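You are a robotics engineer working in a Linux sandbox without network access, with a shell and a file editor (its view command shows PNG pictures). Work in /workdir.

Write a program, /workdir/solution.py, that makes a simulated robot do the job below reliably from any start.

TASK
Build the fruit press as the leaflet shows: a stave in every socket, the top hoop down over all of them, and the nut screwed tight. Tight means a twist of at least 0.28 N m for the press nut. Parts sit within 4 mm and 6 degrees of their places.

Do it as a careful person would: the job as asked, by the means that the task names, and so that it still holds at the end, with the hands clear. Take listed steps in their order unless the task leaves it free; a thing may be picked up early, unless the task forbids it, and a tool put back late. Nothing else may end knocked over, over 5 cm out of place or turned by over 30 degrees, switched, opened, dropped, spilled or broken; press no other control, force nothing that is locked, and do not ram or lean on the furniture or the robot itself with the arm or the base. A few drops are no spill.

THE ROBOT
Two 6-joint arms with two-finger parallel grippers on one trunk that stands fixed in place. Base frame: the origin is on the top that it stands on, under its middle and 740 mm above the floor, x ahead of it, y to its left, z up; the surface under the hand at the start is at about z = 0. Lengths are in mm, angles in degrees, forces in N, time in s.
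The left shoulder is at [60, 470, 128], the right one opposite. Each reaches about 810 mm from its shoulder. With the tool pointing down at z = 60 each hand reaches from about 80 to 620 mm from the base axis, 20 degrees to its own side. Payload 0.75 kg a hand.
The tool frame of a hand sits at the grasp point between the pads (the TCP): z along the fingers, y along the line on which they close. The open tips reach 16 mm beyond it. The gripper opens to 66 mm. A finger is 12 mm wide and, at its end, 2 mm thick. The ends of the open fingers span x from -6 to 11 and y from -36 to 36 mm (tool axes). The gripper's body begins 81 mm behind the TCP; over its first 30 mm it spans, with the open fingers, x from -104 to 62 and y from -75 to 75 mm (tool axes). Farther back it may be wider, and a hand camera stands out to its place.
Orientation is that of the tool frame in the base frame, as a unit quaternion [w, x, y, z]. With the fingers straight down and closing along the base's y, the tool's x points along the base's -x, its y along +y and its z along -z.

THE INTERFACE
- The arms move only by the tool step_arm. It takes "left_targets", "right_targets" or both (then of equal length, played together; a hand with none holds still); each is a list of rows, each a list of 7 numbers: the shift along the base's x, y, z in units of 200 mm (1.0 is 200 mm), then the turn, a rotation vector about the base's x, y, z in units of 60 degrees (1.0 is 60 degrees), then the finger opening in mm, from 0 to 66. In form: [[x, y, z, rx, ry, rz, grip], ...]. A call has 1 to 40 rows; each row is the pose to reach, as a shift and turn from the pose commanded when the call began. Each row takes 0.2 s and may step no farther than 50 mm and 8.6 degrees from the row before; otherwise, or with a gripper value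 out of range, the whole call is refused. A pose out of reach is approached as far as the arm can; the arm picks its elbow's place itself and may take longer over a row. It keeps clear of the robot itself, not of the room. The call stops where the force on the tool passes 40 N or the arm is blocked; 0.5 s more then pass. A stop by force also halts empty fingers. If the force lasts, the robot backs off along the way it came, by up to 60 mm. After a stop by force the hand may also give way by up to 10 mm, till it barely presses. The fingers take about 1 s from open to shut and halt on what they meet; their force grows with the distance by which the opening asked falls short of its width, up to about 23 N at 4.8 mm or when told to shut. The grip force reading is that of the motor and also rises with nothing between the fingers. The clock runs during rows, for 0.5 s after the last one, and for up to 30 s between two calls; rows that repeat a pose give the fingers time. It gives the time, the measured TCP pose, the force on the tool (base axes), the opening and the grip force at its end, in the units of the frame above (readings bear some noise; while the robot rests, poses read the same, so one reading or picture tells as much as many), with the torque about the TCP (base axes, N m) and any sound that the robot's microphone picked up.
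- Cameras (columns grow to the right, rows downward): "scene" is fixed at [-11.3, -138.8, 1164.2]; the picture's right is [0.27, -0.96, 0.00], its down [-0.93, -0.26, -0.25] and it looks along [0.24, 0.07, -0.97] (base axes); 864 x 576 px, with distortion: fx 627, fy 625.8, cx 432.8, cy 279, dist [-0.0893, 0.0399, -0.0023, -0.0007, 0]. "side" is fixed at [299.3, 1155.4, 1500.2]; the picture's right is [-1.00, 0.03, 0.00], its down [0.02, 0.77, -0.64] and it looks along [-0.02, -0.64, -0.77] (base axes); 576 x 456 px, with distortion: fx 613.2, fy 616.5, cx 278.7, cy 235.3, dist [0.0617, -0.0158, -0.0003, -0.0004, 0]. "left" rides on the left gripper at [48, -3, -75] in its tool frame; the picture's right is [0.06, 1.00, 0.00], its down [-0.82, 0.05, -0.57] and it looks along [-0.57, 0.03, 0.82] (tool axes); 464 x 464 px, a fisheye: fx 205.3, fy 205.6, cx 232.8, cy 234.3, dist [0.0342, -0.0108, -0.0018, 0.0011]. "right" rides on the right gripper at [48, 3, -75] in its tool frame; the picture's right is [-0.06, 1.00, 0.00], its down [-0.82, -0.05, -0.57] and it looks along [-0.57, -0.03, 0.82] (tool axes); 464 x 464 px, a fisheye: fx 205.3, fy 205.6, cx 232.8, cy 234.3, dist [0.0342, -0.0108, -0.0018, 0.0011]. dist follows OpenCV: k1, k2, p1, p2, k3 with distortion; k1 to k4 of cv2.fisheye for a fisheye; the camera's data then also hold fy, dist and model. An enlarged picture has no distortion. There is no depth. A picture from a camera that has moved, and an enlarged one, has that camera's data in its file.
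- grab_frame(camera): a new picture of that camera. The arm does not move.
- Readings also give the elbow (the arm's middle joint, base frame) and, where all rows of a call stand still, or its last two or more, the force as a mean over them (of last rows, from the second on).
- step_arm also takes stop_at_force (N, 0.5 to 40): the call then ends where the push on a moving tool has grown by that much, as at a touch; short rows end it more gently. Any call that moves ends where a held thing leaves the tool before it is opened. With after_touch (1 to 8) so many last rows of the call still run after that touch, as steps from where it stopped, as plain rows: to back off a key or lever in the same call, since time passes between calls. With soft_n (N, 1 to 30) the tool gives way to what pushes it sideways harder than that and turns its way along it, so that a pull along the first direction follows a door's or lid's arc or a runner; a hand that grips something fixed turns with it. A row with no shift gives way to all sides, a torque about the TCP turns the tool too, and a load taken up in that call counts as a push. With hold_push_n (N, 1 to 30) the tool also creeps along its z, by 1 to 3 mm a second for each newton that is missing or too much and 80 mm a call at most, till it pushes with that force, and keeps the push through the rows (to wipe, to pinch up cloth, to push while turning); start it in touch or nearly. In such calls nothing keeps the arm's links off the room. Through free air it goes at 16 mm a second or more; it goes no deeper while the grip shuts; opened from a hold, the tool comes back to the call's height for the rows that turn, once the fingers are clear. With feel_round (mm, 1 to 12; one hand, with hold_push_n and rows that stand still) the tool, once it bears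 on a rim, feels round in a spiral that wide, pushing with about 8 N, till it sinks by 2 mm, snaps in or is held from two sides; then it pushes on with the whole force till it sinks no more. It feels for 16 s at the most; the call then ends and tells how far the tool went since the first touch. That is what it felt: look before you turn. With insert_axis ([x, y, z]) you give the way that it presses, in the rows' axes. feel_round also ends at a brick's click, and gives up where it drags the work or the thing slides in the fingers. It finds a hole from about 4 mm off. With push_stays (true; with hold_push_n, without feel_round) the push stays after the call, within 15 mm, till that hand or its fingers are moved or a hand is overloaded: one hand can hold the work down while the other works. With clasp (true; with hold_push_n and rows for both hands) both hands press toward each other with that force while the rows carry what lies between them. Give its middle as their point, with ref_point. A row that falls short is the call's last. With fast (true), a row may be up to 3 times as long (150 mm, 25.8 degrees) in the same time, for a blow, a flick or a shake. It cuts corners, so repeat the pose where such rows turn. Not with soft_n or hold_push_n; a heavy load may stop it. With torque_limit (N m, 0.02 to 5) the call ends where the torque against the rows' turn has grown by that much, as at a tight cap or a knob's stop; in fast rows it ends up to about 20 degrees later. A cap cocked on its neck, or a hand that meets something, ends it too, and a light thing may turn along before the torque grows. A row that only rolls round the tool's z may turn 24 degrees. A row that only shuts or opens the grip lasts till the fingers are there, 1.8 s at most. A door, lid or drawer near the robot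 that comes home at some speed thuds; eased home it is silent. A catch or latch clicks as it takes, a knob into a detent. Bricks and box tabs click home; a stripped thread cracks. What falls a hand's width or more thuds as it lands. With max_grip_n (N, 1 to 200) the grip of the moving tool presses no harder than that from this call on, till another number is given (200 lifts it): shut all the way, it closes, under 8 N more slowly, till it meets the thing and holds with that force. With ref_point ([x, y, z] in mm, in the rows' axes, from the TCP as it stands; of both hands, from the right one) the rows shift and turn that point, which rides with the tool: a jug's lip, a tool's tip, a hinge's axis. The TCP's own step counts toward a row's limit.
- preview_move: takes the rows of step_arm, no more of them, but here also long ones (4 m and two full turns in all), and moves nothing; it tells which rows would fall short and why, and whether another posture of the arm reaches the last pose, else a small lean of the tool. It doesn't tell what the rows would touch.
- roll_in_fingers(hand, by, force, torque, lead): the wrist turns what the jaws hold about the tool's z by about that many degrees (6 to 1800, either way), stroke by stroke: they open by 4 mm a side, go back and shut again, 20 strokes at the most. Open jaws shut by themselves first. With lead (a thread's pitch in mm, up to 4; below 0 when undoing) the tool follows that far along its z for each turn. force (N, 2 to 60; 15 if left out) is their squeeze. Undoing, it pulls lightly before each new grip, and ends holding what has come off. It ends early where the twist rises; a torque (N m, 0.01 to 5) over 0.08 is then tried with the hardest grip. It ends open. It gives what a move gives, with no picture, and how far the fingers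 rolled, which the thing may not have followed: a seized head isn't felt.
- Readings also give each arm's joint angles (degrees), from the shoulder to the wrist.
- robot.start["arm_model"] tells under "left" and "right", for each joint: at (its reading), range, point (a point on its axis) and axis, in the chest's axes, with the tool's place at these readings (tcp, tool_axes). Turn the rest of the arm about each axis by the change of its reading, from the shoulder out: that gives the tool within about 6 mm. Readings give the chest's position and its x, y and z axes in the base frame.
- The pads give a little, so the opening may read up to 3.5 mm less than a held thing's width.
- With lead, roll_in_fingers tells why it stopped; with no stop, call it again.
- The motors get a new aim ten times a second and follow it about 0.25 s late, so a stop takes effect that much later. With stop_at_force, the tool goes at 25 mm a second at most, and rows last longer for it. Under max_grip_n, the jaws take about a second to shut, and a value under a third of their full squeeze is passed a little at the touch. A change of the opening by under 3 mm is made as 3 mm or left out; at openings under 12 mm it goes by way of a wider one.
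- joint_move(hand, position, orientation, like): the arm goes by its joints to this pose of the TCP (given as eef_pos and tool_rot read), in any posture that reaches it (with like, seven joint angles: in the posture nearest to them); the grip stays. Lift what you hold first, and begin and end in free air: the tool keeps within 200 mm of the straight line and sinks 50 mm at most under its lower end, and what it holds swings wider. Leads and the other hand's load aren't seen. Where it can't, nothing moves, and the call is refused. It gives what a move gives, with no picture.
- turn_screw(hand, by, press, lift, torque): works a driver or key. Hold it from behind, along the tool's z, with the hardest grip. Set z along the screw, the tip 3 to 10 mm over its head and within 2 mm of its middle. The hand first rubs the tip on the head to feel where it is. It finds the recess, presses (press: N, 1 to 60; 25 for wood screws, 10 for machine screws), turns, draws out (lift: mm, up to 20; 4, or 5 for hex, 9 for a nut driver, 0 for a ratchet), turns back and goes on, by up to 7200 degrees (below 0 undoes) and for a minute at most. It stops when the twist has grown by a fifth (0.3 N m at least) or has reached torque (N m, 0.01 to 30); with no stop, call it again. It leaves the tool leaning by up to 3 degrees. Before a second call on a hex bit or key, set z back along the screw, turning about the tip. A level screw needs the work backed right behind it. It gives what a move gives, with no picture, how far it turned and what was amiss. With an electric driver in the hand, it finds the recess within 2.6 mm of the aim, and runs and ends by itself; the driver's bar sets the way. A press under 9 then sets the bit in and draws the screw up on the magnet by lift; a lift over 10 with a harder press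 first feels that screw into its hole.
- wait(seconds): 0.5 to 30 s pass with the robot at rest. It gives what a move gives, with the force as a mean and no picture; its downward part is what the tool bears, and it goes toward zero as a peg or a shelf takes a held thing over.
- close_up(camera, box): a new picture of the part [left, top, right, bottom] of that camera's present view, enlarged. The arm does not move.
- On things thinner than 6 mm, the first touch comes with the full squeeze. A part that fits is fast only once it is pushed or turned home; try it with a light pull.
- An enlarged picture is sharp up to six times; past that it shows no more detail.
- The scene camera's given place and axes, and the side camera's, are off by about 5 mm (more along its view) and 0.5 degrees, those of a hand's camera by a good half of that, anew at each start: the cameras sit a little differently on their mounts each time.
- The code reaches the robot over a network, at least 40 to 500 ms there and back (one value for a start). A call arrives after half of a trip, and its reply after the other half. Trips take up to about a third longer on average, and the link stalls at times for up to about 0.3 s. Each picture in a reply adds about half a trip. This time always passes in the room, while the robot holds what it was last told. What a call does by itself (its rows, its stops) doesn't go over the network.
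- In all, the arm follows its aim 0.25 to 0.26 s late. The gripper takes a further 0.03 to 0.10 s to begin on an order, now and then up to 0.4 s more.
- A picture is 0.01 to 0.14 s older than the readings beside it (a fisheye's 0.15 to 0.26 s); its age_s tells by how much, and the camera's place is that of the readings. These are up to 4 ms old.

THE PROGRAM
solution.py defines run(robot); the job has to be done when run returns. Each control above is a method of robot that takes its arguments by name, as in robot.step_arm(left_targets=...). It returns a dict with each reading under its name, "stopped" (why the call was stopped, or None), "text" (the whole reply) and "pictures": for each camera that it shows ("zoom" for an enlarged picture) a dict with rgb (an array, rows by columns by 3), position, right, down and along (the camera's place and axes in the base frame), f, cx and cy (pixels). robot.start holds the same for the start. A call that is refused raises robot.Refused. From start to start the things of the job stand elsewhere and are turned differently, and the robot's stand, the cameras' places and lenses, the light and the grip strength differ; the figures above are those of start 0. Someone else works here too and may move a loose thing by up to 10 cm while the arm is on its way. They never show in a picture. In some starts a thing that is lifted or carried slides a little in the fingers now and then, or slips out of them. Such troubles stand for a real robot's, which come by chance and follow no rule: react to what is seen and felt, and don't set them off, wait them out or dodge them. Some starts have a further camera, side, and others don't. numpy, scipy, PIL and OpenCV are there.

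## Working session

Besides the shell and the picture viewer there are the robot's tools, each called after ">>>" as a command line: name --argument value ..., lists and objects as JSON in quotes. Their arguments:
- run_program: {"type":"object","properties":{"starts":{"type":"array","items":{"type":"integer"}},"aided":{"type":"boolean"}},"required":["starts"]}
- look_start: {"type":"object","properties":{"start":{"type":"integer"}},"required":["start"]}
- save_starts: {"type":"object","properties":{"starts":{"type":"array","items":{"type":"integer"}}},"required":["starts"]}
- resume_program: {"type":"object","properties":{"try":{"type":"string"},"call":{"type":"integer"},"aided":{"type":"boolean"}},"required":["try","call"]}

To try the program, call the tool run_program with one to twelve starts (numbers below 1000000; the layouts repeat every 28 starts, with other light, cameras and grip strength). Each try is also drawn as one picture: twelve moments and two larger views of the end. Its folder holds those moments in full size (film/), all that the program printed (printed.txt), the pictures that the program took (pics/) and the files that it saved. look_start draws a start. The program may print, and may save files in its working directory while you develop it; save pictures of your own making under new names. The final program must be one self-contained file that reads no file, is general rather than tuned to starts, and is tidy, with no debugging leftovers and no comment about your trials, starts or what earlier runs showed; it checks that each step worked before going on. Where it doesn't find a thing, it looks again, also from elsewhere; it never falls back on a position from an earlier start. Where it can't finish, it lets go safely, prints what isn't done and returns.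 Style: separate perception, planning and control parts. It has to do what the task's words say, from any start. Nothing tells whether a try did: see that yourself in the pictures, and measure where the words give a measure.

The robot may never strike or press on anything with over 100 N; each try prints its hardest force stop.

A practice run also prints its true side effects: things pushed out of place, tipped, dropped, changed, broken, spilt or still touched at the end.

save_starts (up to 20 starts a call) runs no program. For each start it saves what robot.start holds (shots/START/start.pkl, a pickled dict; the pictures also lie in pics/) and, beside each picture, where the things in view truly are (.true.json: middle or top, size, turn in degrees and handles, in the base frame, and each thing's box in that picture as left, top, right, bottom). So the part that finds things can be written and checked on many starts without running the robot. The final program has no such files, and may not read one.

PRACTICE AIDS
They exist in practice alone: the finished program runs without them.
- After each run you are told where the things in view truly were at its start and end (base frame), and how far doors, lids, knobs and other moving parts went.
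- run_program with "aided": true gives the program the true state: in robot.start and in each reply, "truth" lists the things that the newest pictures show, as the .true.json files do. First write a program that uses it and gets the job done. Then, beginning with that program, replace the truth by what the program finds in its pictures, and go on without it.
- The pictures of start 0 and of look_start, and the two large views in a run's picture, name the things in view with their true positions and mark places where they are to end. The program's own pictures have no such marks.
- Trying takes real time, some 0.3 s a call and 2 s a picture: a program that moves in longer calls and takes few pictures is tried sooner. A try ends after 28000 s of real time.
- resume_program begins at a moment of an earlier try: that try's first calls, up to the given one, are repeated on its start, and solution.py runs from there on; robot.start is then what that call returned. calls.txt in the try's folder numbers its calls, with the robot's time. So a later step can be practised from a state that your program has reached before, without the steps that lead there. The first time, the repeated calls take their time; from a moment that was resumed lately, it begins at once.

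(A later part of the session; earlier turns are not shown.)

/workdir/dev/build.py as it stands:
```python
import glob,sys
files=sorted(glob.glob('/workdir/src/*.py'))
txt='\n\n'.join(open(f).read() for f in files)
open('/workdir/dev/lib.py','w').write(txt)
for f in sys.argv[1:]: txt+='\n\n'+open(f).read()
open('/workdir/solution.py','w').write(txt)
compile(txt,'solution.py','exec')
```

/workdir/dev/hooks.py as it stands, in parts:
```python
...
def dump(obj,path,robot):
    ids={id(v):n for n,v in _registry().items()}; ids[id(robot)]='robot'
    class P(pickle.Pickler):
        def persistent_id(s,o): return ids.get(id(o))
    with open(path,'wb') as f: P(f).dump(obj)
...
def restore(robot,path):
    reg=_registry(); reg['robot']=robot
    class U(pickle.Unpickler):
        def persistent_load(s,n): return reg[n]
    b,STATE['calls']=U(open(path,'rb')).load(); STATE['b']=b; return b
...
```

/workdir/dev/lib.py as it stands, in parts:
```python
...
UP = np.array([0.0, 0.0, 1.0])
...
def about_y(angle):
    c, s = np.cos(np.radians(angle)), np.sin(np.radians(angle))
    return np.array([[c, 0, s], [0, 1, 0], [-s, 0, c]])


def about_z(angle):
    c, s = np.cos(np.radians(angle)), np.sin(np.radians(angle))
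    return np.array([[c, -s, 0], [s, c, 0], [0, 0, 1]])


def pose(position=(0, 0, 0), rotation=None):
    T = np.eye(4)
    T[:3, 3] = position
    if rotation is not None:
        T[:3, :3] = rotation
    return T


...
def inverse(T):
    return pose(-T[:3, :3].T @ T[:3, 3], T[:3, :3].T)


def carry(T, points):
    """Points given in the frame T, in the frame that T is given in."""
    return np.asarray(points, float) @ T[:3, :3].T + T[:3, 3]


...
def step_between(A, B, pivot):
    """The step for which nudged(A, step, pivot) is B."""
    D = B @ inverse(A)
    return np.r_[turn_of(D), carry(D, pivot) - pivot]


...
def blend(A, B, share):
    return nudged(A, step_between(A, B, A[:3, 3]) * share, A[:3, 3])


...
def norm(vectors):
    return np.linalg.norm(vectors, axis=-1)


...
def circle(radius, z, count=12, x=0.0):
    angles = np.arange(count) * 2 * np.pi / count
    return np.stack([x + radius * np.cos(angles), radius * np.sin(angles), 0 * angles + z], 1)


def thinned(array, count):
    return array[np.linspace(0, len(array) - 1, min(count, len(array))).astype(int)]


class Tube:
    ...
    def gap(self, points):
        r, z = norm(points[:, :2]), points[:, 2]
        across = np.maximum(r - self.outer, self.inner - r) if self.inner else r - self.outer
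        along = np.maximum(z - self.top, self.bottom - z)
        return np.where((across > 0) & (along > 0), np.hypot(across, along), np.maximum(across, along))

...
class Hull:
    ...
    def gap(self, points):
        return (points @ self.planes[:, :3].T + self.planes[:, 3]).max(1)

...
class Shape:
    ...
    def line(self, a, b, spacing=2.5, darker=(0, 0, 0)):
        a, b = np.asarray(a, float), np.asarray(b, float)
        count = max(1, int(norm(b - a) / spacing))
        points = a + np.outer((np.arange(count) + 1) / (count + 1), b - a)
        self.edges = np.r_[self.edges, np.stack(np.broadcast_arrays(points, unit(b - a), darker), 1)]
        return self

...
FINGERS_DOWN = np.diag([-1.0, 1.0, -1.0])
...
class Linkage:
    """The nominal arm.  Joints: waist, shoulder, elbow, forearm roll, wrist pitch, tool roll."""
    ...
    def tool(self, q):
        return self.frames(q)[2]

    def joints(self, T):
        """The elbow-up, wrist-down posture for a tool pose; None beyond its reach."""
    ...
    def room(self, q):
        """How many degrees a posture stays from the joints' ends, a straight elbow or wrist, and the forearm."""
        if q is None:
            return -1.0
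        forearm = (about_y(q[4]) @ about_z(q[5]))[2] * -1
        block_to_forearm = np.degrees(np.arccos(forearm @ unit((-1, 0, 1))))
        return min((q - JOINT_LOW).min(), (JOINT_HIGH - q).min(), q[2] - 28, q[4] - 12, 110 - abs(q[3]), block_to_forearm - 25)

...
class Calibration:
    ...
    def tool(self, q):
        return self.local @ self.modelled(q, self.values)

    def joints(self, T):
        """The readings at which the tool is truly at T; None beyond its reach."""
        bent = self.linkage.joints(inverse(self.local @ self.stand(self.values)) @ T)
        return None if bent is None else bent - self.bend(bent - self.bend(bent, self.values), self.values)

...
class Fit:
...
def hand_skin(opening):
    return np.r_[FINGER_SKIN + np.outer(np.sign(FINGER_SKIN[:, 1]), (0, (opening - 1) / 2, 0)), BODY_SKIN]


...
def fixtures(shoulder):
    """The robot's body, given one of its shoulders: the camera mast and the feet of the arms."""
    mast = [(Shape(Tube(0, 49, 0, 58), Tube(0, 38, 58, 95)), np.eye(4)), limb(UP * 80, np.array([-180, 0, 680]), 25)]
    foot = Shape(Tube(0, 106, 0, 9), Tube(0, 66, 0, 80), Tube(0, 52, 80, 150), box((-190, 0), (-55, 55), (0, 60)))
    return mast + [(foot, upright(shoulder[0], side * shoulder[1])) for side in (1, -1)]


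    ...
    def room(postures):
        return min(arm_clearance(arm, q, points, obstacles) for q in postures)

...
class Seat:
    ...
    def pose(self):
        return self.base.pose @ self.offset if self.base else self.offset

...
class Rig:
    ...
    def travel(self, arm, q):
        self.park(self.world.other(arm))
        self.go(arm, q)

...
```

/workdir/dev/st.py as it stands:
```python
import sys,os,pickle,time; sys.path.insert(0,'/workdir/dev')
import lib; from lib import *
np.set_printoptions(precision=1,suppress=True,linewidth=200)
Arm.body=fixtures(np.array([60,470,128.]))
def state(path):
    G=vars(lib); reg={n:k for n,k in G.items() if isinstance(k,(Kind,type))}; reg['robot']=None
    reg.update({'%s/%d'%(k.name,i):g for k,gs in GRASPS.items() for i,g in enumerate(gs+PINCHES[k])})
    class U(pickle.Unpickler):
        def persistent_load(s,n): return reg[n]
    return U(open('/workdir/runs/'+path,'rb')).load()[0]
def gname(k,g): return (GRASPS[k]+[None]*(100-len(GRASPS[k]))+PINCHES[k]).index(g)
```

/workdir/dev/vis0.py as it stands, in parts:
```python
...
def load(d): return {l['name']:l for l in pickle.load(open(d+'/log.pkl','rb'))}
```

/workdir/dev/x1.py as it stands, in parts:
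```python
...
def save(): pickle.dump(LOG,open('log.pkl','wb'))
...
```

```bash
cd /workdir; for s in 28 42 36; do echo == $s; grep -n -B8 -A30 'SETBACK' runs/030_start$s/log.txt | grep -v '  slide\|  grip\|  trim' | cut -c1-200; done
```

```text
== 28
89-MOVE strainer disc right grasp 4 cost 6.4 drop 12  from [ 207.4 -312.8    0. ] to [ 0. -0. 40.] (1.6s)
90-  go r [-105.3 -344.1   70.6] lean 30.3 w65.9 c41 t106 +1 
92-    #60 STRAINER 0.81 n278 [ 1.  -0.4 -0.   4.4  0.9  3.5]
95-    #61 STRAINER 0.10 n30 [ 0.1 -0.2 -0.   0.1  0.1 -1.3]
96-    #62 STRAINER 0.25 n68 [ -1.3   0.9   0.  -10.3  -5.6  12.3]
97:SETBACK the strainer disc is not seen where it should be c47 advance/take/approach/close_in/locate
98-  go r [-174.2 -504.4  281.5] lean 5.4 w56.0 c48 t119 +1 
99-    #63 TOP_HOOP 0.99 n386 [ 0.1  0.1  0.  -0.   0.   0.6]
100-    #64 LOWER_HOOP 0.98 n512 [ 0.1 -0.  -0.   0.1 -0.1  0.2]
101-    #65 PLATE 0.93 n400 [ 0.  -0.2  0.  -0.   0.  -1.9]
102-    #66 BLOCK 0.98 n244 [-0.2 -0.5 -0.   0.1 -0.1 -3.4]
103-    #67 BLOCK 0.91 n227 [-0.5 -0.2 -0.  -0.  -0.  -7.3]
104-    #68 NUT 0.92 n270 [-0.2 -0.2 -0.  -0.1 -0.  -2.3]
105-    #69 WASHER 0.93 n160 [ 0.1 -0.2 -0.  -0.  -0.  -0.5]
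106-CHECKPOINT call 56
107-   #70 candidates strainer disc [(153, -291, 0), (154, -317, 0)] 1.5s
108-    #71 STRAINER 0.88 n337 [-1.4 -0.5  0.  -1.2 -0.4  1.9]
109-  FOUND strainer disc [ 151.5 -291.4    0. ] yaw 0 lean 0
110-MOVE strainer disc right grasp 4 cost 6.5 drop 12  from [ 151.5 -291.4    0. ] to [ 0. -0. 40.] (1.3s)
111-  go r [-162.9 -320.3   73.2] lean 30.3 w56.0 c59 t130 +1 
113-    #72 STRAINER 0.93 n317 [ 0.3  0.4 -0.  -1.6  5.3  3.2]
116-    #73 STRAINER 0.86 n248 [ 0.2 -0.  -0.   0.2  1.1 -0.1]
120-    #74 STRAINER 0.94 n220 [-0.1 -0.1 -0.  -0.1 -0.1  0.1]
121-  see_load r [-163.4 -315.5   34.7] lean 0.6 w26.4 c67 t138 +1 [ 0.1 -0.2 -0.  -0.1  0.   0.4]
122-  go r [ 41.9  23.8 217. ] lean 0.3 w26.4 c68 t147 +1 
123-    #75 STRAINER 0.88 n208 [ 0.2 -0.2 -0.  -0.9 -0.5 -0.5]
124-  see_load r [ 41.1  23.3 216.5] lean 0.1 w26.4 c69 t147 +1 [ 0.  -0.2 -0.1  0.  -0.   0.4]
125-    #76 PRESS 0.97 n398 [ 0.  -0.  -0.1 -0.9 -2.6 -0.3]
--
492-    #169 PLATE 0.90 n303 [ 0.1  0.1 -0.  -0.2  0.1 -0.5]
496-    #170 PLATE 0.85 n253 [-0.   0.1 -0.   0.3 -0.8  2.2]
497-  see_load l [-176.9 -131.5   30. ] lean 0.9 w40.7 c403 t724 +1 [-0.1 -0.  -0.2 -0.7 -0.3 -2.4]
498-    ! step_arm stopped in row 6 (left hand): the held thing left the tool; the commanded pose is now the measured one | left joints allow a turn about the tool's z of: [160.0, -180.0] stopped in r
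499:SETBACK the left arm was stopped: stopped in row 6 (left hand): the held thing left the tool; the commanded pose is now the measured one c404 travel/go/follow/follow/follow
503-  go l [-174.6  437.2  279. ] lean 2.5 w49.6 c409 t744 +2 
504-    #171 BLOCK 0.98 n243 [-0.2 -0.5 -0.1  0.1 -0.1 -3.4]
505-    #172 BLOCK 0.91 n227 [-0.5 -0.2  0.  -0.  -0.  -7.5]
506-    #173 NUT 0.93 n274 [-0.3 -0.3 -0.   0.   0.  -2.5]
507-    #174 WASHER 0.91 n156 [ 0.1 -0.1 -0.  -0.  -0.  -0.3]
508-CHECKPOINT call 414
509-    #176 scored [(np.float64(0.9), [130, -101, 10], 0), (np.float64(0.86), [130, -101, -2], 180), (np.float64(0.76), [132, -102, -8], 172)]
510-    #177 scored [(np.float64(0.93), [130, -101, 11], 0), (np.float64(0.88), [130, -101, 11], 0), (np.float64(0.87), [130, -101, -2], 180)]
511-   #175 suspects press plate at [ 137.8 -100.5  103.4] [(0.93, [130, -101, 11], 0), (0.9, [130, -101, 10], 0)] 10.3s
512-  go r [-196.4 -220.9  210. ] lean 25.2 w27.9 c419 t762 +1 
514-    #178 other 0.74 n202 [-0.7 -0.3 -0.2  3.7  1.6 -2.4]
515-    #179 scored [(np.float64(0.93), [130, -103, 15], 1), (np.float64(0.89), [130, -103, 15], 1), (np.float64(0.88), [130, -103, 15], 1)]
516-   #179 SECOND press plate 0.93 at [ 130.4 -102.7   15.2] lean 1
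517-MOVE press plate left grasp 3 cost 5.2 drop 66  from [ 130.3 -102.5    2.7] to [ 0. -0. 55.] (9.1s)
518-  go r [-171.4 -501.8  282. ] lean 5.4 w65.9 c423 t780 +1 
519-  go l [-182.4 -135.9   90.8] lean 20.1 w49.6 c424 t790 +1 
521-    #180 PLATE 0.88 n336 [-0.5  0.2  0.   3.2  2.9 -3. ]
524-    #181 PLATE 0.87 n301 [ 0.3  0.2 -0.   0.6  0.1  0.4]
528-    #182 PLATE 0.82 n245 [ 0.1  0.2 -0.   0.1  0.   0.2]
529-  see_load l [-179.2 -128.9   29.8] lean 1.3 w41.0 c436 t802 +1 [ 0.2 -0.7  0.1  0.1 -0.2  0. ]
== 42
96-    #61 STRAINER 0.79 n237 [-0.1 -0.  -0.   0.3  0.3  0.1]
100-    #62 STRAINER 0.80 n191 [-0.6 -0.1  0.   0.2 -1.3  0.8]
101-  see_load l [-183.4  -92.    28.2] lean 0.4 w27.0 c52 t153 +1 [ 0.1  0.5  0.2 -1.9 -0.2 -0.6]
102-    ! step_arm stopped in row 12 (left hand): the held thing left the tool; the commanded pose is now the measured one | left joints allow a turn about the tool's z of: [170.0, -170.0] stopped in 
103:SETBACK the left arm was stopped: stopped in row 12 (left hand): the held thing left the tool; the commanded pose is now the measured one c53 travel/go/follow/follow/follow
107-  go l [-172.   444.2  277.6] lean 4.5 w36.0 c58 t173 +2 
108-    #63 TOP_HOOP 0.99 n387 [ 0.2  0.2  0.   0.1 -0.1 -1.4]
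109-    #64 LOWER_HOOP 0.99 n519 [ 0.1  0.2  0.  -0.  -0.  -0.7]
110-    #65 PLATE 0.96 n410 [ 0.1  0.1  0.  -0.   0.  -4.3]
111-    #66 BLOCK 0.87 n193 [-0.1 -0.  -0.1 -0.2  0.1 -4.9]
112-    #67 BLOCK 0.88 n218 [-0.2 -0.2 -0.1  0.3 -0.2 -8.2]
113-    #68 NUT 0.87 n248 [ 0.1  0.1  0.  -0.  -0.  -1.5]
114-    #69 WASHER 0.95 n163 [ 0.2  0.2  0.  -0.  -0.  -2.6]
115-CHECKPOINT call 66
116-    #71 scored [(np.float64(0.04), [213, -64, 158], 5), (np.float64(0.01), [267, -61, 8], 0)]
117-    #72 scored [(np.float64(0.92), [150, -66, 4], 0), (np.float64(0.81), [150, -66, -8], 179), (np.float64(0.81), [147, -67, 11], 177)]
118-   #70 suspects strainer disc at [218.6 -61.6 166.9] [(0.92, [150, -66, 4], 0)] 8.4s
119-  go l [-172.    -9.6  210. ] lean 25.5 w36.0 c71 t203 +1 
121-    #73 PRESS 0.93 n298 [ 0.2 -0.3  0.1  0.6  2.  -0.8]
122-    #74 scored [(np.float64(0.84), [153, -64, 10], 0), (np.float64(0.8), [153, -64, 10], 0), (np.float64(0.8), [153, -64, 10], 0)]
123-   #74 SECOND strainer disc 0.84 at [152.7 -63.9   9.9] lean 0
124-MOVE strainer disc left grasp 3 cost 5.0 drop 60  from [152.6 -63.9   2.4] to [ 0.  0. 40.] (6.0s)
125-  go l [-156.7  -97.6   78.9] lean 20.9 w66.0 c75 t224 +1 
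127-    #75 STRAINER 0.83 n287 [ 0.2 -0.4 -0.   1.6  2.8 -2.5]
130-    #76 STRAINER 0.80 n234 [-0.1 -0.  -0.   0.3  0.1  0.4]
== 36
228-  MISFIT stave 0.41 [  0.1   0.4 180.   -0.   -0.7   1.8]
229-CHECKPOINT call 169
230-MOVE stave left grasp 5 cost 2.7 drop 0  from [203.3 180.8   6. ] to [46.6 33.9 40. ] (0.9s)
231-  go r [-123.6 -395.   280.6] lean 4.8 w17.8 c170 t349 +1 
232-  go l [-61.3 249.5 166.8] lean 20.3 w11.7 c171 t354 +1 
234-    #94 RACK 0.73 n410 [-0.5 -0.1 -0.1  7.7  0.9  4.2]
235-    #95 RACK 0.91 n538 [ -0.5  -0.3   0.  -36.6   0.8   3.4]
236:SETBACK the rack has moved c174 fill/persist/advance/take/approach
237-  go l [-120.2  536.1  280.9] lean 7.6 w25.6 c175 t361 +1 
238-    #96 TOP_HOOP 0.98 n317 [-0.4 -0.7 -0.   0.1 -0.1  5. ]
239-    #97 PLATE 0.93 n400 [-0.5 -0.8  0.  -0.   0.  -1.7]
240-    #98 BLOCK 0.83 n209 [ 0.8 -1.1  0.1  0.1 -0.1 -3.7]
241-    #99 BLOCK 0.86 n217 [ 0.2 -0.7 -0.   0.1 -0.  -0.3]
242-    #100 NUT 0.91 n274 [-0.3 -0.8  0.  -0.   0.  -5.1]
243-    #101 WASHER 0.96 n162 [-0.2 -0.3  0.   0.1  0.1 -4.6]
244-CHECKPOINT call 182
245-MOVE stave left grasp 4 cost 3.4 drop 0  from [166.6 181.6   8.9] to [46.6 33.9 40. ] (1.1s)
246-  go l [-100.7  248.   170.2] lean 10.6 w25.6 c183 t371 +1 
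248-    #102 RACK 0.91 n528 [-0.2  0.   0.  -0.2 -0.9  0.7]
249-    #103 STAVE 0.80 n160 [ 0.3 -0.   0.   0.1  1.2  0.3]
252-    #104 STAVE 0.90 n176 [ 0.1 -0.   0.   0.5  0.   0.3]
256-    #105 STAVE 0.75 n128 [ 0.7 -0.1  0.1 -0.1  0.2  1.1]
257-  see_load l [-97.6 254.1  41.6] lean 1.1 w8.8 c194 t383 +1 [-1.1  0.  -0.1  0.  -0.3 -0.8]
258-  go l [ 46.1  33.3 101.2] lean 1.1 w8.8 c195 t391 +1 
259-    #106 STAVE 0.91 n154 [-1.  -1.   0.1  0.7 -0.7 -0.5]
260-  see_load l [ 48.5  30.9 100.7] lean 2.5 w8.8 c196 t391 +1 [ 0.3  0.2 -0.1 -0.1  0.9  0.3]
261-    #107 other 0.79 n495 [-0.2 -0.3  0.2  0.1 -0.8 -1.8]
265-  peck=True l [47.  35.5 48.7] lean 1.2 w8.8 c205 t402 +7 
```

```bash
cd /workdir; grep -ln preview dev/*.py; ls runs/030_start30 | head -50 | tr '\n' ' '; grep -h "robot's body" runs/029_*/log.txt runs/030_start30/log.txt | cut -c60-260 | head -30; grep -n 'MOVE press block' runs/030_start30/log.txt | cut -c1-140
```

```text
calls.txt film film.png log.pkl log.txt moves.pkl pics printed.txt solution.py state_109.pkl state_149.pkl state_176.pkl state_200.pkl state_222.pkl state_249.pkl state_272.pkl state_292.pkl state_317.pkl state_352.pkl state_373.pkl state_395.pkl state_40.pkl state_417.pkl state_427.pkl state_437.pkl state_448.pkl state_458.pkl state_469.pkl state_479.pkl state_490.pkl state_500.pkl state_510.pkl state_520.pkl state_530.pkl state_540.pkl state_553.pkl state_66.pkl state_87.pkl  far as the arm can: row 2 (row 2: the arm would meet the robot's body; short by 11.0 mm and 1.0 degrees) left joints allow a turn about the tool's z of: [0.0, -10.0] None
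s far as the arm can: row 3 (row 3: the arm would meet the robot's body; short by 4.0 mm and 0.0 degrees) right joints allow a turn about the tool's z of: [10.0, 0.0] None
s far as the arm can: row 3 (row 3: the arm would meet the robot's body; short by 5.0 mm and 0.0 degrees) right joints allow a turn about the tool's z of: [10.0, 0.0] None
s far as the arm can: row 4 (row 4: the arm would meet the robot's body; short by 5.0 mm and 0.0 degrees) right joints allow a turn about the tool's z of: [10.0, 0.0] None
s far as the arm can: row 2 (row 2: the arm would meet the robot's body; short by 4.0 mm and 0.0 degrees) right joints allow a turn about the tool's z of: [10.0, 0.0] None
s far as the arm can: row 3 (row 3: the arm would meet the robot's body; short by 10.0 mm and 1.0 degrees) right joints allow a turn about the tool's z of: [0.0, 0.0] None
s far as the arm can: row 2 (row 2: the arm would meet the robot's body; short by 3.0 mm and 0.0 degrees) right joints allow a turn about the tool's z of: [20.0, -140.0] None
s far as the arm can: row 3 (row 3: the arm would meet the robot's body; short by 3.0 mm and 0.0 degrees) right joints allow a turn about the tool's z of: [10.0, 0.0] None
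s far as the arm can: row 2 (row 2: the arm would meet the robot's body; short by 3.0 mm and 0.0 degrees) right joints allow a turn about the tool's z of: [10.0, 0.0] None
s far as the arm can: row 3 (row 3: the arm would meet the robot's body; short by 7.0 mm and 0.0 degrees) right joints allow a turn about the tool's z of: [10.0, 0.0] None
s far as the arm can: row 4 (row 4: the arm would meet the robot's body; short by 4.0 mm and 0.0 degrees) right joints allow a turn about the tool's z of: [0.0, 0.0] None
s far as the arm can: row 4 (row 4: the arm would meet the robot's body; short by 11.0 mm and 1.0 degrees) right joints allow a turn about the tool's z of: [10.0, 0.0] None
s far as the arm can: row 4 (row 4: the arm would meet the robot's body; short by 7.0 mm and 1.0 degrees) right joints allow a turn about the tool's z of: [0.0, 0.0] None
s far as the arm can: row 4 (row 4: the arm would meet the robot's body; short by 12.0 mm and 1.0 degrees) right joints allow a turn about the tool's z of: [0.0, 0.0] None
s far as the arm can: row 3 (row 3: the arm would meet the robot's body; short by 6.0 mm and 0.0 degrees) right joints allow a turn about the tool's z of: [20.0, -140.0] None
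s far as the arm can: row 4 (row 4: the arm would meet the robot's body; short by 8.0 mm and 1.0 degrees) right joints allow a turn about the tool's z of: [0.0, 0.0] None
497:MOVE press block right grasp 5 cost 3.8 drop 24  from [ 237.1 -213.8    0. ] to [ 0.  0. 80.] (1.1s)
524:MOVE press block right grasp 1 cost 7.8 drop 0  from [ 133.6 -341.3    0. ] to [  0.   0. 119.] (0.3s)
535:MOVE press block right grasp 2 cost 7.4 drop 0  from [ 145.8 -344.2    4.5] to [  0.   0. 119.] (0.2s)
546:MOVE press block right grasp 7 cost 7.7 drop 0  from [ 145.  -344.2    4.5] to [  0.   0. 119.] (0.3s)
558:MOVE press block right grasp 6 cost 8.0 drop 0  from [ 145.7 -344.8    3.8] to [  0.   0. 119.] (0.3s)
569:MOVE press block right grasp 0 cost 8.7 drop 6  from [ 144.4 -344.4    4.4] to [  0.   0. 119.] (0.3s)
581:MOVE press block right grasp 8 cost 8.8 drop 6  from [ 146.9 -344.2    3.9] to [  0.   0. 119.] (0.3s)
592:MOVE press block right grasp 1 cost 9.3 drop 0  from [ 146.7 -344.3    3.2] to [  0.   0. 119.] (0.3s)
604:MOVE press block right grasp 2 cost 9.3 drop 0  from [ 146.  -344.     4.4] to [  0.   0. 119.] (0.3s)
615:MOVE press block right grasp 7 cost 9.7 drop 0  from [ 145.2 -344.3    4.5] to [  0.   0. 119.] (0.2s)
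626:MOVE press block right grasp 3 cost 9.8 drop 0  from [ 145.7 -344.3    3.8] to [  0.   0. 119.] (0.3s)
637:MOVE press block right grasp 6 cost 10.2 drop 0  from [ 143.7 -344.1    4.6] to [  0.   0. 119.] (2.2s)
648:MOVE press block right grasp 5 cost 10.6 drop 0  from [ 144.4 -344.4    4.5] to [  0.   0. 119.] (1.9s)
659:MOVE press block right grasp 0 cost 10.7 drop 6  from [ 143.6 -344.8    4.6] to [  0.   0. 119.] (2.6s)
674:MOVE press block right grasp 8 cost 10.8 drop 6  from [ 133.6 -341.2    0. ] to [  0.   0. 119.] (1.8s)
```

```bash
cd /workdir; cat > dev/e_prev.py <<'E'
def experiment(robot):
    b=restore(robot,'/workdir/runs/030_start30/state_40.pkl'); rng=np.random.default_rng(0); out=[]
    arm=b.arms[1]; b.travel(arm,np.array([20.,0,110,0,70,0])); S=arm.linkage.shoulder
    origin=arm.linkage.tool(arm.command)
    while len(out)<900:
        h=rng.uniform(-30,95); R=about_z(rng.uniform(0,360))@about_y(rng.uniform(-40,40))@FINGERS_DOWN; d=about_z(h)[:,0]
        if len(out)%2: r=rng.uniform(110,200); A=pose(S*(1,1,0)+d*r+UP*160,R); B=pose(S*(1,1,0)+d*r+UP*5,R)
        else: z=rng.uniform(10,110); A=pose(S*(1,1,0)+d*290+UP*z,R); B=pose(S*(1,1,0)+d*90+UP*z,R)
        qs=[arm.linkage.joints(blend(A,B,s)) for s in (0,0.35,0.7)]
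        if any(arm.linkage.room(q)<2 for q in qs): continue
        qa=qs[0]; path=[arm.linkage.tool(arm.command+(qa-arm.command)*s) for s in (0.25,0.5,0.75)]+[A,B]
        steps=[step_between(origin,T,origin[:3,3]) for T in path]
        try: r=robot.r.preview_move(right_targets=[[*map(float,s[3:]/200),*map(float,s[:3]/60),66.0] for s in steps]); t=r['text']
        except Exception as e: t='EXC '+str(e); r={}
        if len(out)<3: print(t,list(r))
        out.append((A,B,t))
    pickle.dump(out,open('prev.pkl','wb'))
E
python3 dev/build.py dev/hooks.py dev/e_prev.py
```

```text
(no output)
```

>>> resume_program --try "030_start30" --call 40

```text
start 30: the program ran to its end; ended at 295 s after 901 calls; force stops 0; side effects: none; picture: runs/031_start30/film.png
truly, at the start (base frame, mm): strainer disc middle [165.0, -11.0, 8.0], turned 70.0 degrees; lower hoop middle [461.0, 418.0, 10.0], turned 70.0 degrees; top hoop middle [394.0, -496.0, 10.0], turned -73.0 degrees; oak stave middle [178.0, 137.0, 61.0], turned 7.0 degrees; oak stave middle [223.0, 143.0, 61.0], turned 7.0 degrees; oak stave middle [268.0, 149.0, 61.0], turned 7.0 degrees; oak stave middle [312.0, 154.0, 61.0], turned 7.0 degrees; oak stave middle [357.0, 160.0, 61.0], turned 7.0 degrees; oak stave middle [250.0, 228.0, 61.0], turned 9.0 degrees; oak stave middle [294.0, 235.0, 61.0], turned 9.0 degrees; oak stave middle [339.0, 242.0, 61.0], turned 9.0 degrees; oak stave middle [383.0, 249.0, 61.0], turned 9.0 degrees; oak stave middle [428.0, 256.0, 61.0], turned 9.0 degrees; press plate middle [365.0, -215.0, 13.0], turned 63.0 degrees; press block middle [237.0, -212.0, 20.0], turned 174.0 degrees; press block middle [134.0, -339.0, 20.0], turned -6.0 degrees
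truly, at the end (base frame, mm): strainer disc middle [165.0, -11.0, 8.0], turned 70.0 degrees; lower hoop middle [461.0, 418.0, 10.0], turned 70.0 degrees; top hoop middle [394.0, -496.0, 10.0], turned -73.0 degrees; oak stave middle [178.0, 137.0, 61.0], turned 7.0 degrees; oak stave middle [223.0, 143.0, 61.0], turned 7.0 degrees; oak stave middle [268.0, 149.0, 61.0], turned 7.0 degrees; oak stave middle [312.0, 154.0, 61.0], turned 7.0 degrees; oak stave middle [357.0, 160.0, 61.0], turned 7.0 degrees; oak stave middle [250.0, 228.0, 61.0], turned 9.0 degrees; oak stave middle [294.0, 235.0, 61.0], turned 9.0 degrees; oak stave middle [339.0, 242.0, 61.0], turned 9.0 degrees; oak stave middle [383.0, 249.0, 61.0], turned 9.0 degrees; oak stave middle [428.0, 256.0, 61.0], turned 9.0 degrees; press plate middle [365.0, -215.0, 13.0], turned 63.0 degrees; press block middle [237.0, -212.0, 20.0], turned 174.0 degrees; press block middle [134.0, -339.0, 20.0], turned -6.0 degrees
right hand would fall short: row 5 (row 5: the arm would meet the robot's body; short by 130.0 mm and 0.0 degrees; no clear posture reaches the last pose from here) ['stopped', 'text', 'right hand would fall short', 'pictures']
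right hand would fall short: row 5 (row 5: the arm would meet the robot's body; short by 11.0 mm and 0.0 degrees; no clear posture reaches the last pose from here; it does with the tool turned by [-13.0, 8.0, 2.0] degrees about the base axes) ['stopped', 'text', 'right hand would fall short', 'pictures']
right hand would fall short: row 5 (row 5: the arm would meet the robot's body; short by 80.0 mm and 0.0 degrees; no clear posture reaches the last pose from here) ['stopped', 'text', 'right hand would fall short', 'pictures']
```

```bash
cd /workdir/dev; cat > /tmp/t.py <<'E'
from st import *; import re,collections
D=pickle.load(open('/workdir/runs/031_start30/prev.pkl','rb'))
print(collections.Counter(re.sub(r'[-\d.]+','#',t)[:130] for _,_,t in D).most_common(12))
S=np.array([60,-470,128.]); lk=Linkage(S); pts=hand_skin(66); out=[]
for A,B,t in D:
    m=re.search(r"short: row 5 \(row 5: the arm would meet the robot's body; short by ([\d.]+) mm and ([\d.]+) deg",t)
    if m:
        d=float(m[1]); L=norm((A-B)[:3,3]); 
        if d<L-2: out.append((blend(B,A,d/L),1,d,float(m[2])))
    elif 'short' not in t: out.append((B,0,0,0))
pickle.dump(out,open('/tmp/bound.pkl','wb'))
print(len(out),sum(o[1] for o in out)); print(sorted(set(o[2] for o in out))[:40])
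body=fixtures(S)
rows=[]
for T,hit,d,a in out:
    P=carry(T,pts); g=np.min([s.gap(carry(inverse(U),P)) for s,U in body],0); i=g.argmin(); q=lk.joints(T)
    rows.append((hit,g[i],*pts[i],norm((P[i]-S)[:2]),P[i][2],*q))
rows=np.array(rows)
print('hit gap pct',np.percentile(rows[rows[:,0]==1,1],[0,5,25,50,75,95,100]),'free',np.percentile(rows[rows[:,0]==0,1],[0,5,25,50]))
print(rows[rows[:,0]==1][:60])
E
export OMP_NUM_THREADS=1 PYTHONPATH=/workdir/dev:$PYTHONPATH; python3 /tmp/t.py
```

```text
[("right hand would fall short: row # (row #: the arm would meet the robot's body; short by # mm and # degrees; no clear posture reac", 720), ('every row is in reach', 112), ('right hand would fall short: row #, # (row #: joint # at its end (# is at the shoulder); short by # mm and # degrees; no clear pos', 53), ('right hand would fall short: row #, # (row #: joint # at its end (# is at the shoulder); short by # mm and # degrees; another post', 8), ("right hand would fall short: row # (row #: the arm would meet the robot's body; short by # mm and # degrees; another posture of th", 7)]
839 727
[0, 3.0, 4.0, 5.0, 6.0, 7.0, 8.0, 9.0, 10.0, 11.0, 12.0, 13.0, 14.0, 16.0, 17.0, 18.0, 21.0, 22.0, 23.0, 24.0, 26.0, 27.0, 28.0, 29.0, 30.0, 31.0, 32.0, 33.0, 34.0, 35.0, 36.0, 37.0, 38.0, 39.0, 40.0, 41.0, 42.0, 43.0, 44.0, 45.0]
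hit gap pct [-21.5  -5.8  11.2  27.3  36.   46.   54.1] free [-5.5 11.2 26.4 37.8]
[[   1.    39.9   31.    62.   -52.   136.5   34.8   17.3   -7.9  158.6   63.    41.3 -133.2]
 [   1.    26.6  -11.4  -47.4  -11.7  126.6   25.9   62.   -17.7  154.5   12.4   43.4   84.3]
 [   1.    23.    12.2  -41.3    1.6  128.5   14.1   18.4   -3.1  146.2   19.6   57.8   28.2]
 [   1.    17.4   25.   -59.7  -41.3   68.9  154.1   56.6  -33.2  145.8   12.9   81.    41. ]
 [   1.    33.    -1.6   34.7   16.   122.8   37.3   62.7  -20.3  148.6   13.2   63.2 -139.4]
 [   1.    44.9   21.    77.   -74.    96.9  142.9  -12.8  -22.6  146.6  -12.8   63.9  -51.1]
 [   1.     5.3   19.6   59.3  -39.7   57.2  151.1   95.3  -26.9  149.4  -25.8   89.1  -35. ]
 [   1.    24.6    8.7  -62.   -52.    75.8  156.3  -16.   -40.   148.     2.1   72.2   83.6]
 [   1.    32.9   -1.6  -34.7   16.   129.8   31.7    2.9   -6.   143.9   24.1   70.8   28.7]
 [   1.    23.8   31.    62.   -52.    74.5  157.6   51.2  -36.8  147.1   -7.1   73.   -62.4]
 [   1.    20.2   21.   -77.   -94.    72.2  151.8   45.4  -33.5  154.3  -25.4   59.8   97.9]
 [   1.    35.6    8.5  -34.7   16.    99.7   91.6  -34.4  -24.2  141.9    9.8   83.3   22.8]
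 [   1.    26.4   21.   -77.   -74.    89.3   92.3   94.   -22.7  156.7  -18.3   43.6   85.9]
 [   1.     3.2  -22.3  -59.7  -41.3   55.1  150.6   56.   -36.7  149.2  -16.7   81.9  133.7]
 [   1.    24.    18.2   77.   -99.    76.   141.5  -16.5  -30.4  157.6   39.3   58.5 -110.8]
 [   1.    15.9    8.5   34.7   16.    79.5   88.5   21.6  -41.4  149.5   -2.9   81.7  -15.7]
 [   1.    35.9   31.   -62.   -52.    87.9  131.    25.1  -34.9  150.5   -0.    64.4   41.4]
 [   1.    38.4   -1.6  -34.7   16.   125.5   42.1   26.6   -4.1  139.6   16.6   77.6   20. ]
 [   1.    30.4  -11.8   47.9  -12.9  132.2   24.4   67.1  -16.   153.5   -3.3   41.6 -109.5]
 [   1.   -10.6  -23.5  -60.2  -44.    41.4  138.5   -9.6  -50.3  154.1   17.2   78.    82.1]
 [   1.     7.9   26.2   57.1  -38.9   59.9  148.6   53.4  -31.1  147.1  -12.    85.3  -27.1]
 [   1.    30.8   14.5  -45.3   -7.1  133.9   22.2  -33.9  -12.5  150.8   11.2   46.5   54.5]
 [   1.    47.2   18.5  -48.9  -17.3  111.7   91.7   43.8  -18.4  144.2   13.3   71.1   31.8]
 [   1.     8.4   10.   -37.3   10.2  113.7   12.2   63.6   -5.8  148.4   19.7   60.5   26.5]
 [   1.     2.4  -21.    77.   -99.    54.4  150.    61.8  -43.8  162.3  -41.5   65.9  -74. ]
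 [   1.    27.8   -3.6   37.3   10.2  130.6   21.9   32.4   -9.   149.   -28.4   62.3  -36.3]
 [   1.    26.8  -21.    77.   -75.7   78.5  153.6   -6.3  -34.5  150.2   -7.3   62.1 -106.8]
 [   1.    -3.7   21.   -77.   -79.    48.3  143.2   71.9  -38.2  157.8  -36.8   74.4  119. ]
 [   1.    22.5   -1.4  -77.   -74.    70.9  162.2   66.3  -24.6  148.4  -30.3   83.6  138.5]
 [   1.    38.   -21.   -77.   -74.    89.3  157.1   -1.4  -24.7  145.9  -16.    69.8  130.7]
 [   1.    23.6    8.5  -34.7   16.    82.2   97.2   68.7  -23.3  142.4   11.    88.1   20. ]
 [   1.    -3.6  -21.4   53.5  -36.9   48.4  144.9   16.3  -52.2  152.2    0.6   80.7 -138.5]
 [   1.    -3.2  -19.    57.2  -33.1   48.8  145.9   60.5  -43.8  149.6   10.5   81.3 -125.6]
 [   1.    46.8   13.   -42.6   -1.3  110.8   93.2   25.4  -14.4  142.    21.6   80.3   31.4]
 [   1.    11.2   67.    11.   -73.6   76.3   84.4   63.7  -48.2  167.2   20.2   36.4  -39.1]
 [   1.     9.6   67.   -11.   -69.    45.5  159.6   59.1  -53.   154.1    0.2   70.5   -1.1]
 [   1.    50.5   -1.6  -34.7   16.   126.    55.4  -52.1   -4.7  138.2   18.1   81.4   21.4]
 [   1.    18.5   29.8   60.5  -48.2   69.5  155.9   24.7  -34.3  146.5   -9.5   78.1  -40. ]
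 [   1.    34.3   -1.6  -34.7   16.   128.3   35.1   51.3  -10.6  143.8  -16.2   68.8  152.2]
 [   1.    18.5   21.   -77.   -74.    68.9  157.6   19.2  -31.3  149.3  -29.2   80.2  127.6]
 [   1.    28.5   21.    77.   -74.    78.7  160.1  114.9  -22.2  147.7  -27.4   76.5  -43.4]
 [   1.    16.4   23.   -52.7  -28.4   59.4  164.6  152.   -58.4  151.6  -32.8   96.3  105.3]
 [   1.    40.2   31.    62.   -52.    92.2  142.8   69.8  -25.1  145.1  -12.3   72.5  -39.6]
 [   1.    46.9    8.5  -34.7   16.   129.1   49.8   60.7  -12.   143.2  -22.6   74.8  147.5]
 [   1.    40.1    4.4  -33.    16.   123.1   45.3   -9.5  -14.2  144.3    1.6   74.     3.1]
 [   1.    47.9   31.   -62.   -52.   113.1   88.8  -14.4  -27.2  154.7   -9.3   46.1   51.1]
 [   1.    15.8    8.5   34.7   16.   116.    21.3   85.6   -9.8  146.5  -13.    64.6  -22.6]
 [   1.     8.7  -27.    62.   -52.    59.6  154.4   19.5  -47.1  151.1   -2.6   73.8 -130.1]
 [   1.    45.8    8.5  -34.7   16.   111.7   83.    14.   -23.9  142.4    4.7   80.5   12.3]
 [   1.     2.1   22.5   58.7  -36.9   54.1  150.3  117.4  -24.9  147.5  -21.    90.3  -29.1]
 [   1.     3.6  -21.   -77.   -89.    54.9  152.1  -11.2  -35.7  155.8   34.2   71.5   63. ]
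 [   1.    39.5   67.   -11.   -78.2  105.2   84.6   42.8  -21.9  157.4   -2.3   35.9   10.8]
 [   1.    45.5   -1.6   34.7   16.   133.5   45.3   23.8  -25.5  148.8    5.3   60.7 -133.2]
 [   1.    42.6   67.   -11.   -69.    85.7  176.1  -17.2  -27.   144.2    1.7   77.4    6.1]
 [   1.    27.6  -21.   -77.   -74.    75.6  164.3   37.9  -34.8  147.9    2.8   66.4   99.5]
 [   1.    16.8   21.    77.   -84.    67.7  156.    61.   -52.9  159.9   26.6   63.9  -75.1]
 [   1.    26.    -6.7   41.3    1.6  129.4   20.4   72.4  -19.4  153.8   -9.7   46.5  -79. ]
 [   1.    28.5   24.5   55.4  -34.2  125.5   29.8   37.3  -19.7  162.9   43.5   33.   -99.9]
 [   1.    44.5  -98.    23.   -92.   132.3   44.9   68.9  -13.6  158.5  -53.8   39.1  -61.4]
 [   1.    23.9   18.2   77.   -99.    75.9  149.    26.2  -29.9  154.5   30.3   60.  -108.3]]
```

```bash
cd /workdir/dev; cat > /tmp/t.py <<'E'
from st import *
out=pickle.load(open('/tmp/bound.pkl','rb')); S=np.array([60,-470,128.]); lk=Linkage(S)
ims=[]
for mode in ('axis','skin','top'):
    im=np.full((640,600,3),255,np.uint8)
    for k in range(0,320,20):
        cv2.line(im,(0,639-2*k),(600,639-2*k),(225,225,225) if k%100 else (150,150,150)); cv2.line(im,(2*k,0),(2*k,640),(225,225,225) if k%100 else (150,150,150))
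    for T,hit,d,a in out:
        if not hit: continue
        if mode=='axis':
            P=carry(T,[(0,0,z) for z in np.arange(0,-200,-3.)]); c=[(255-int(1.2*3*i),0,int(1.2*3*i)) for i in range(len(P))]
        elif mode=='skin': P=carry(T,thinned(hand_skin(66),500)); c=[(0,0,0)]*len(P)
        else:
            p=carry(T,(0,0,0))-S*(1,1,0); cv2.circle(im,(int(150+2*p[0]),int(440-2*p[1])),3,(int(min(255,2*p[2])),0,int(max(0,255-2*p[2]))),-1); continue
        for p,cc in zip(P,c): cv2.circle(im,(int(2*norm((p-S)[:2])),int(639-2*p[2])),0,cc,-1)
        if mode=='axis': cv2.circle(im,(int(2*norm((P[0]-S)[:2])),int(639-2*P[0][2])),2,(0,160,0),-1)
    ims.append(im)
from PIL import Image
Image.fromarray(np.hstack(ims)).save('/workdir/v/a.png')
E
export OMP_NUM_THREADS=1 PYTHONPATH=/workdir/dev:$PYTHONPATH; python3 /tmp/t.py
```

```text
(no output)
```

View /workdir/v/a.png

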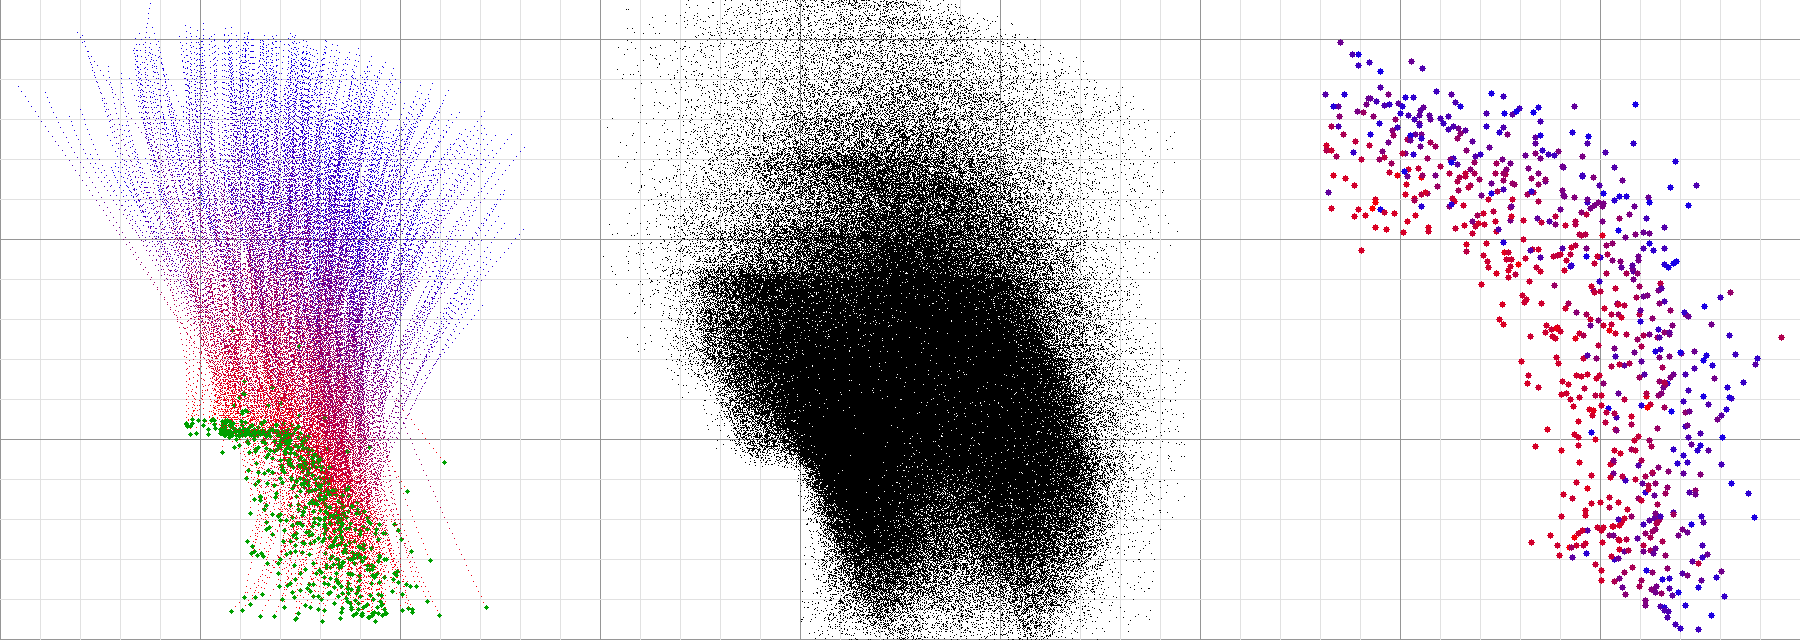

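```bash
cd /workdir/dev; cat > /tmp/t.py <<'E'
from st import *
out=pickle.load(open('/tmp/bound.pkl','rb')); S=np.array([60,-470,128.]); lk=Linkage(S)
P=np.concatenate([carry(T,hand_skin(66)) for T,hit,d,a in out])-S*(1,1,0)
ims=[]
for lo,hi in ((-20,30),(30,60),(60,82),(92,120),(120,150),(150,200)):
    im=np.full((600,600,3),255,np.uint8)
    for k in range(0,600,40):
        cv2.line(im,(0,k),(600,k),(225,225,225) if k%200 else (150,150,150)); cv2.line(im,(k,0),(k,640),(225,225,225) if k%200 else (150,150,150))
    p=P[(P[:,2]>lo)&(P[:,2]<hi)]; x=(200+2*p[:,0]).astype(int); y=(400-2*p[:,1]).astype(int); k=(x>=0)&(x<600)&(y>=0)&(y<600); im[y[k],x[k]]=0
    cv2.putText(im,'%d..%d'%(lo,hi),(10,590),0,0.8,(255,0,0),2); ims.append(im)
from PIL import Image
Image.fromarray(np.vstack([np.hstack(ims[:3]),np.hstack(ims[3:])])).save('/workdir/v/a.png')
E
export OMP_NUM_THREADS=1 PYTHONPATH=/workdir/dev:$PYTHONPATH; python3 /tmp/t.py
```

```text
(no output)
```

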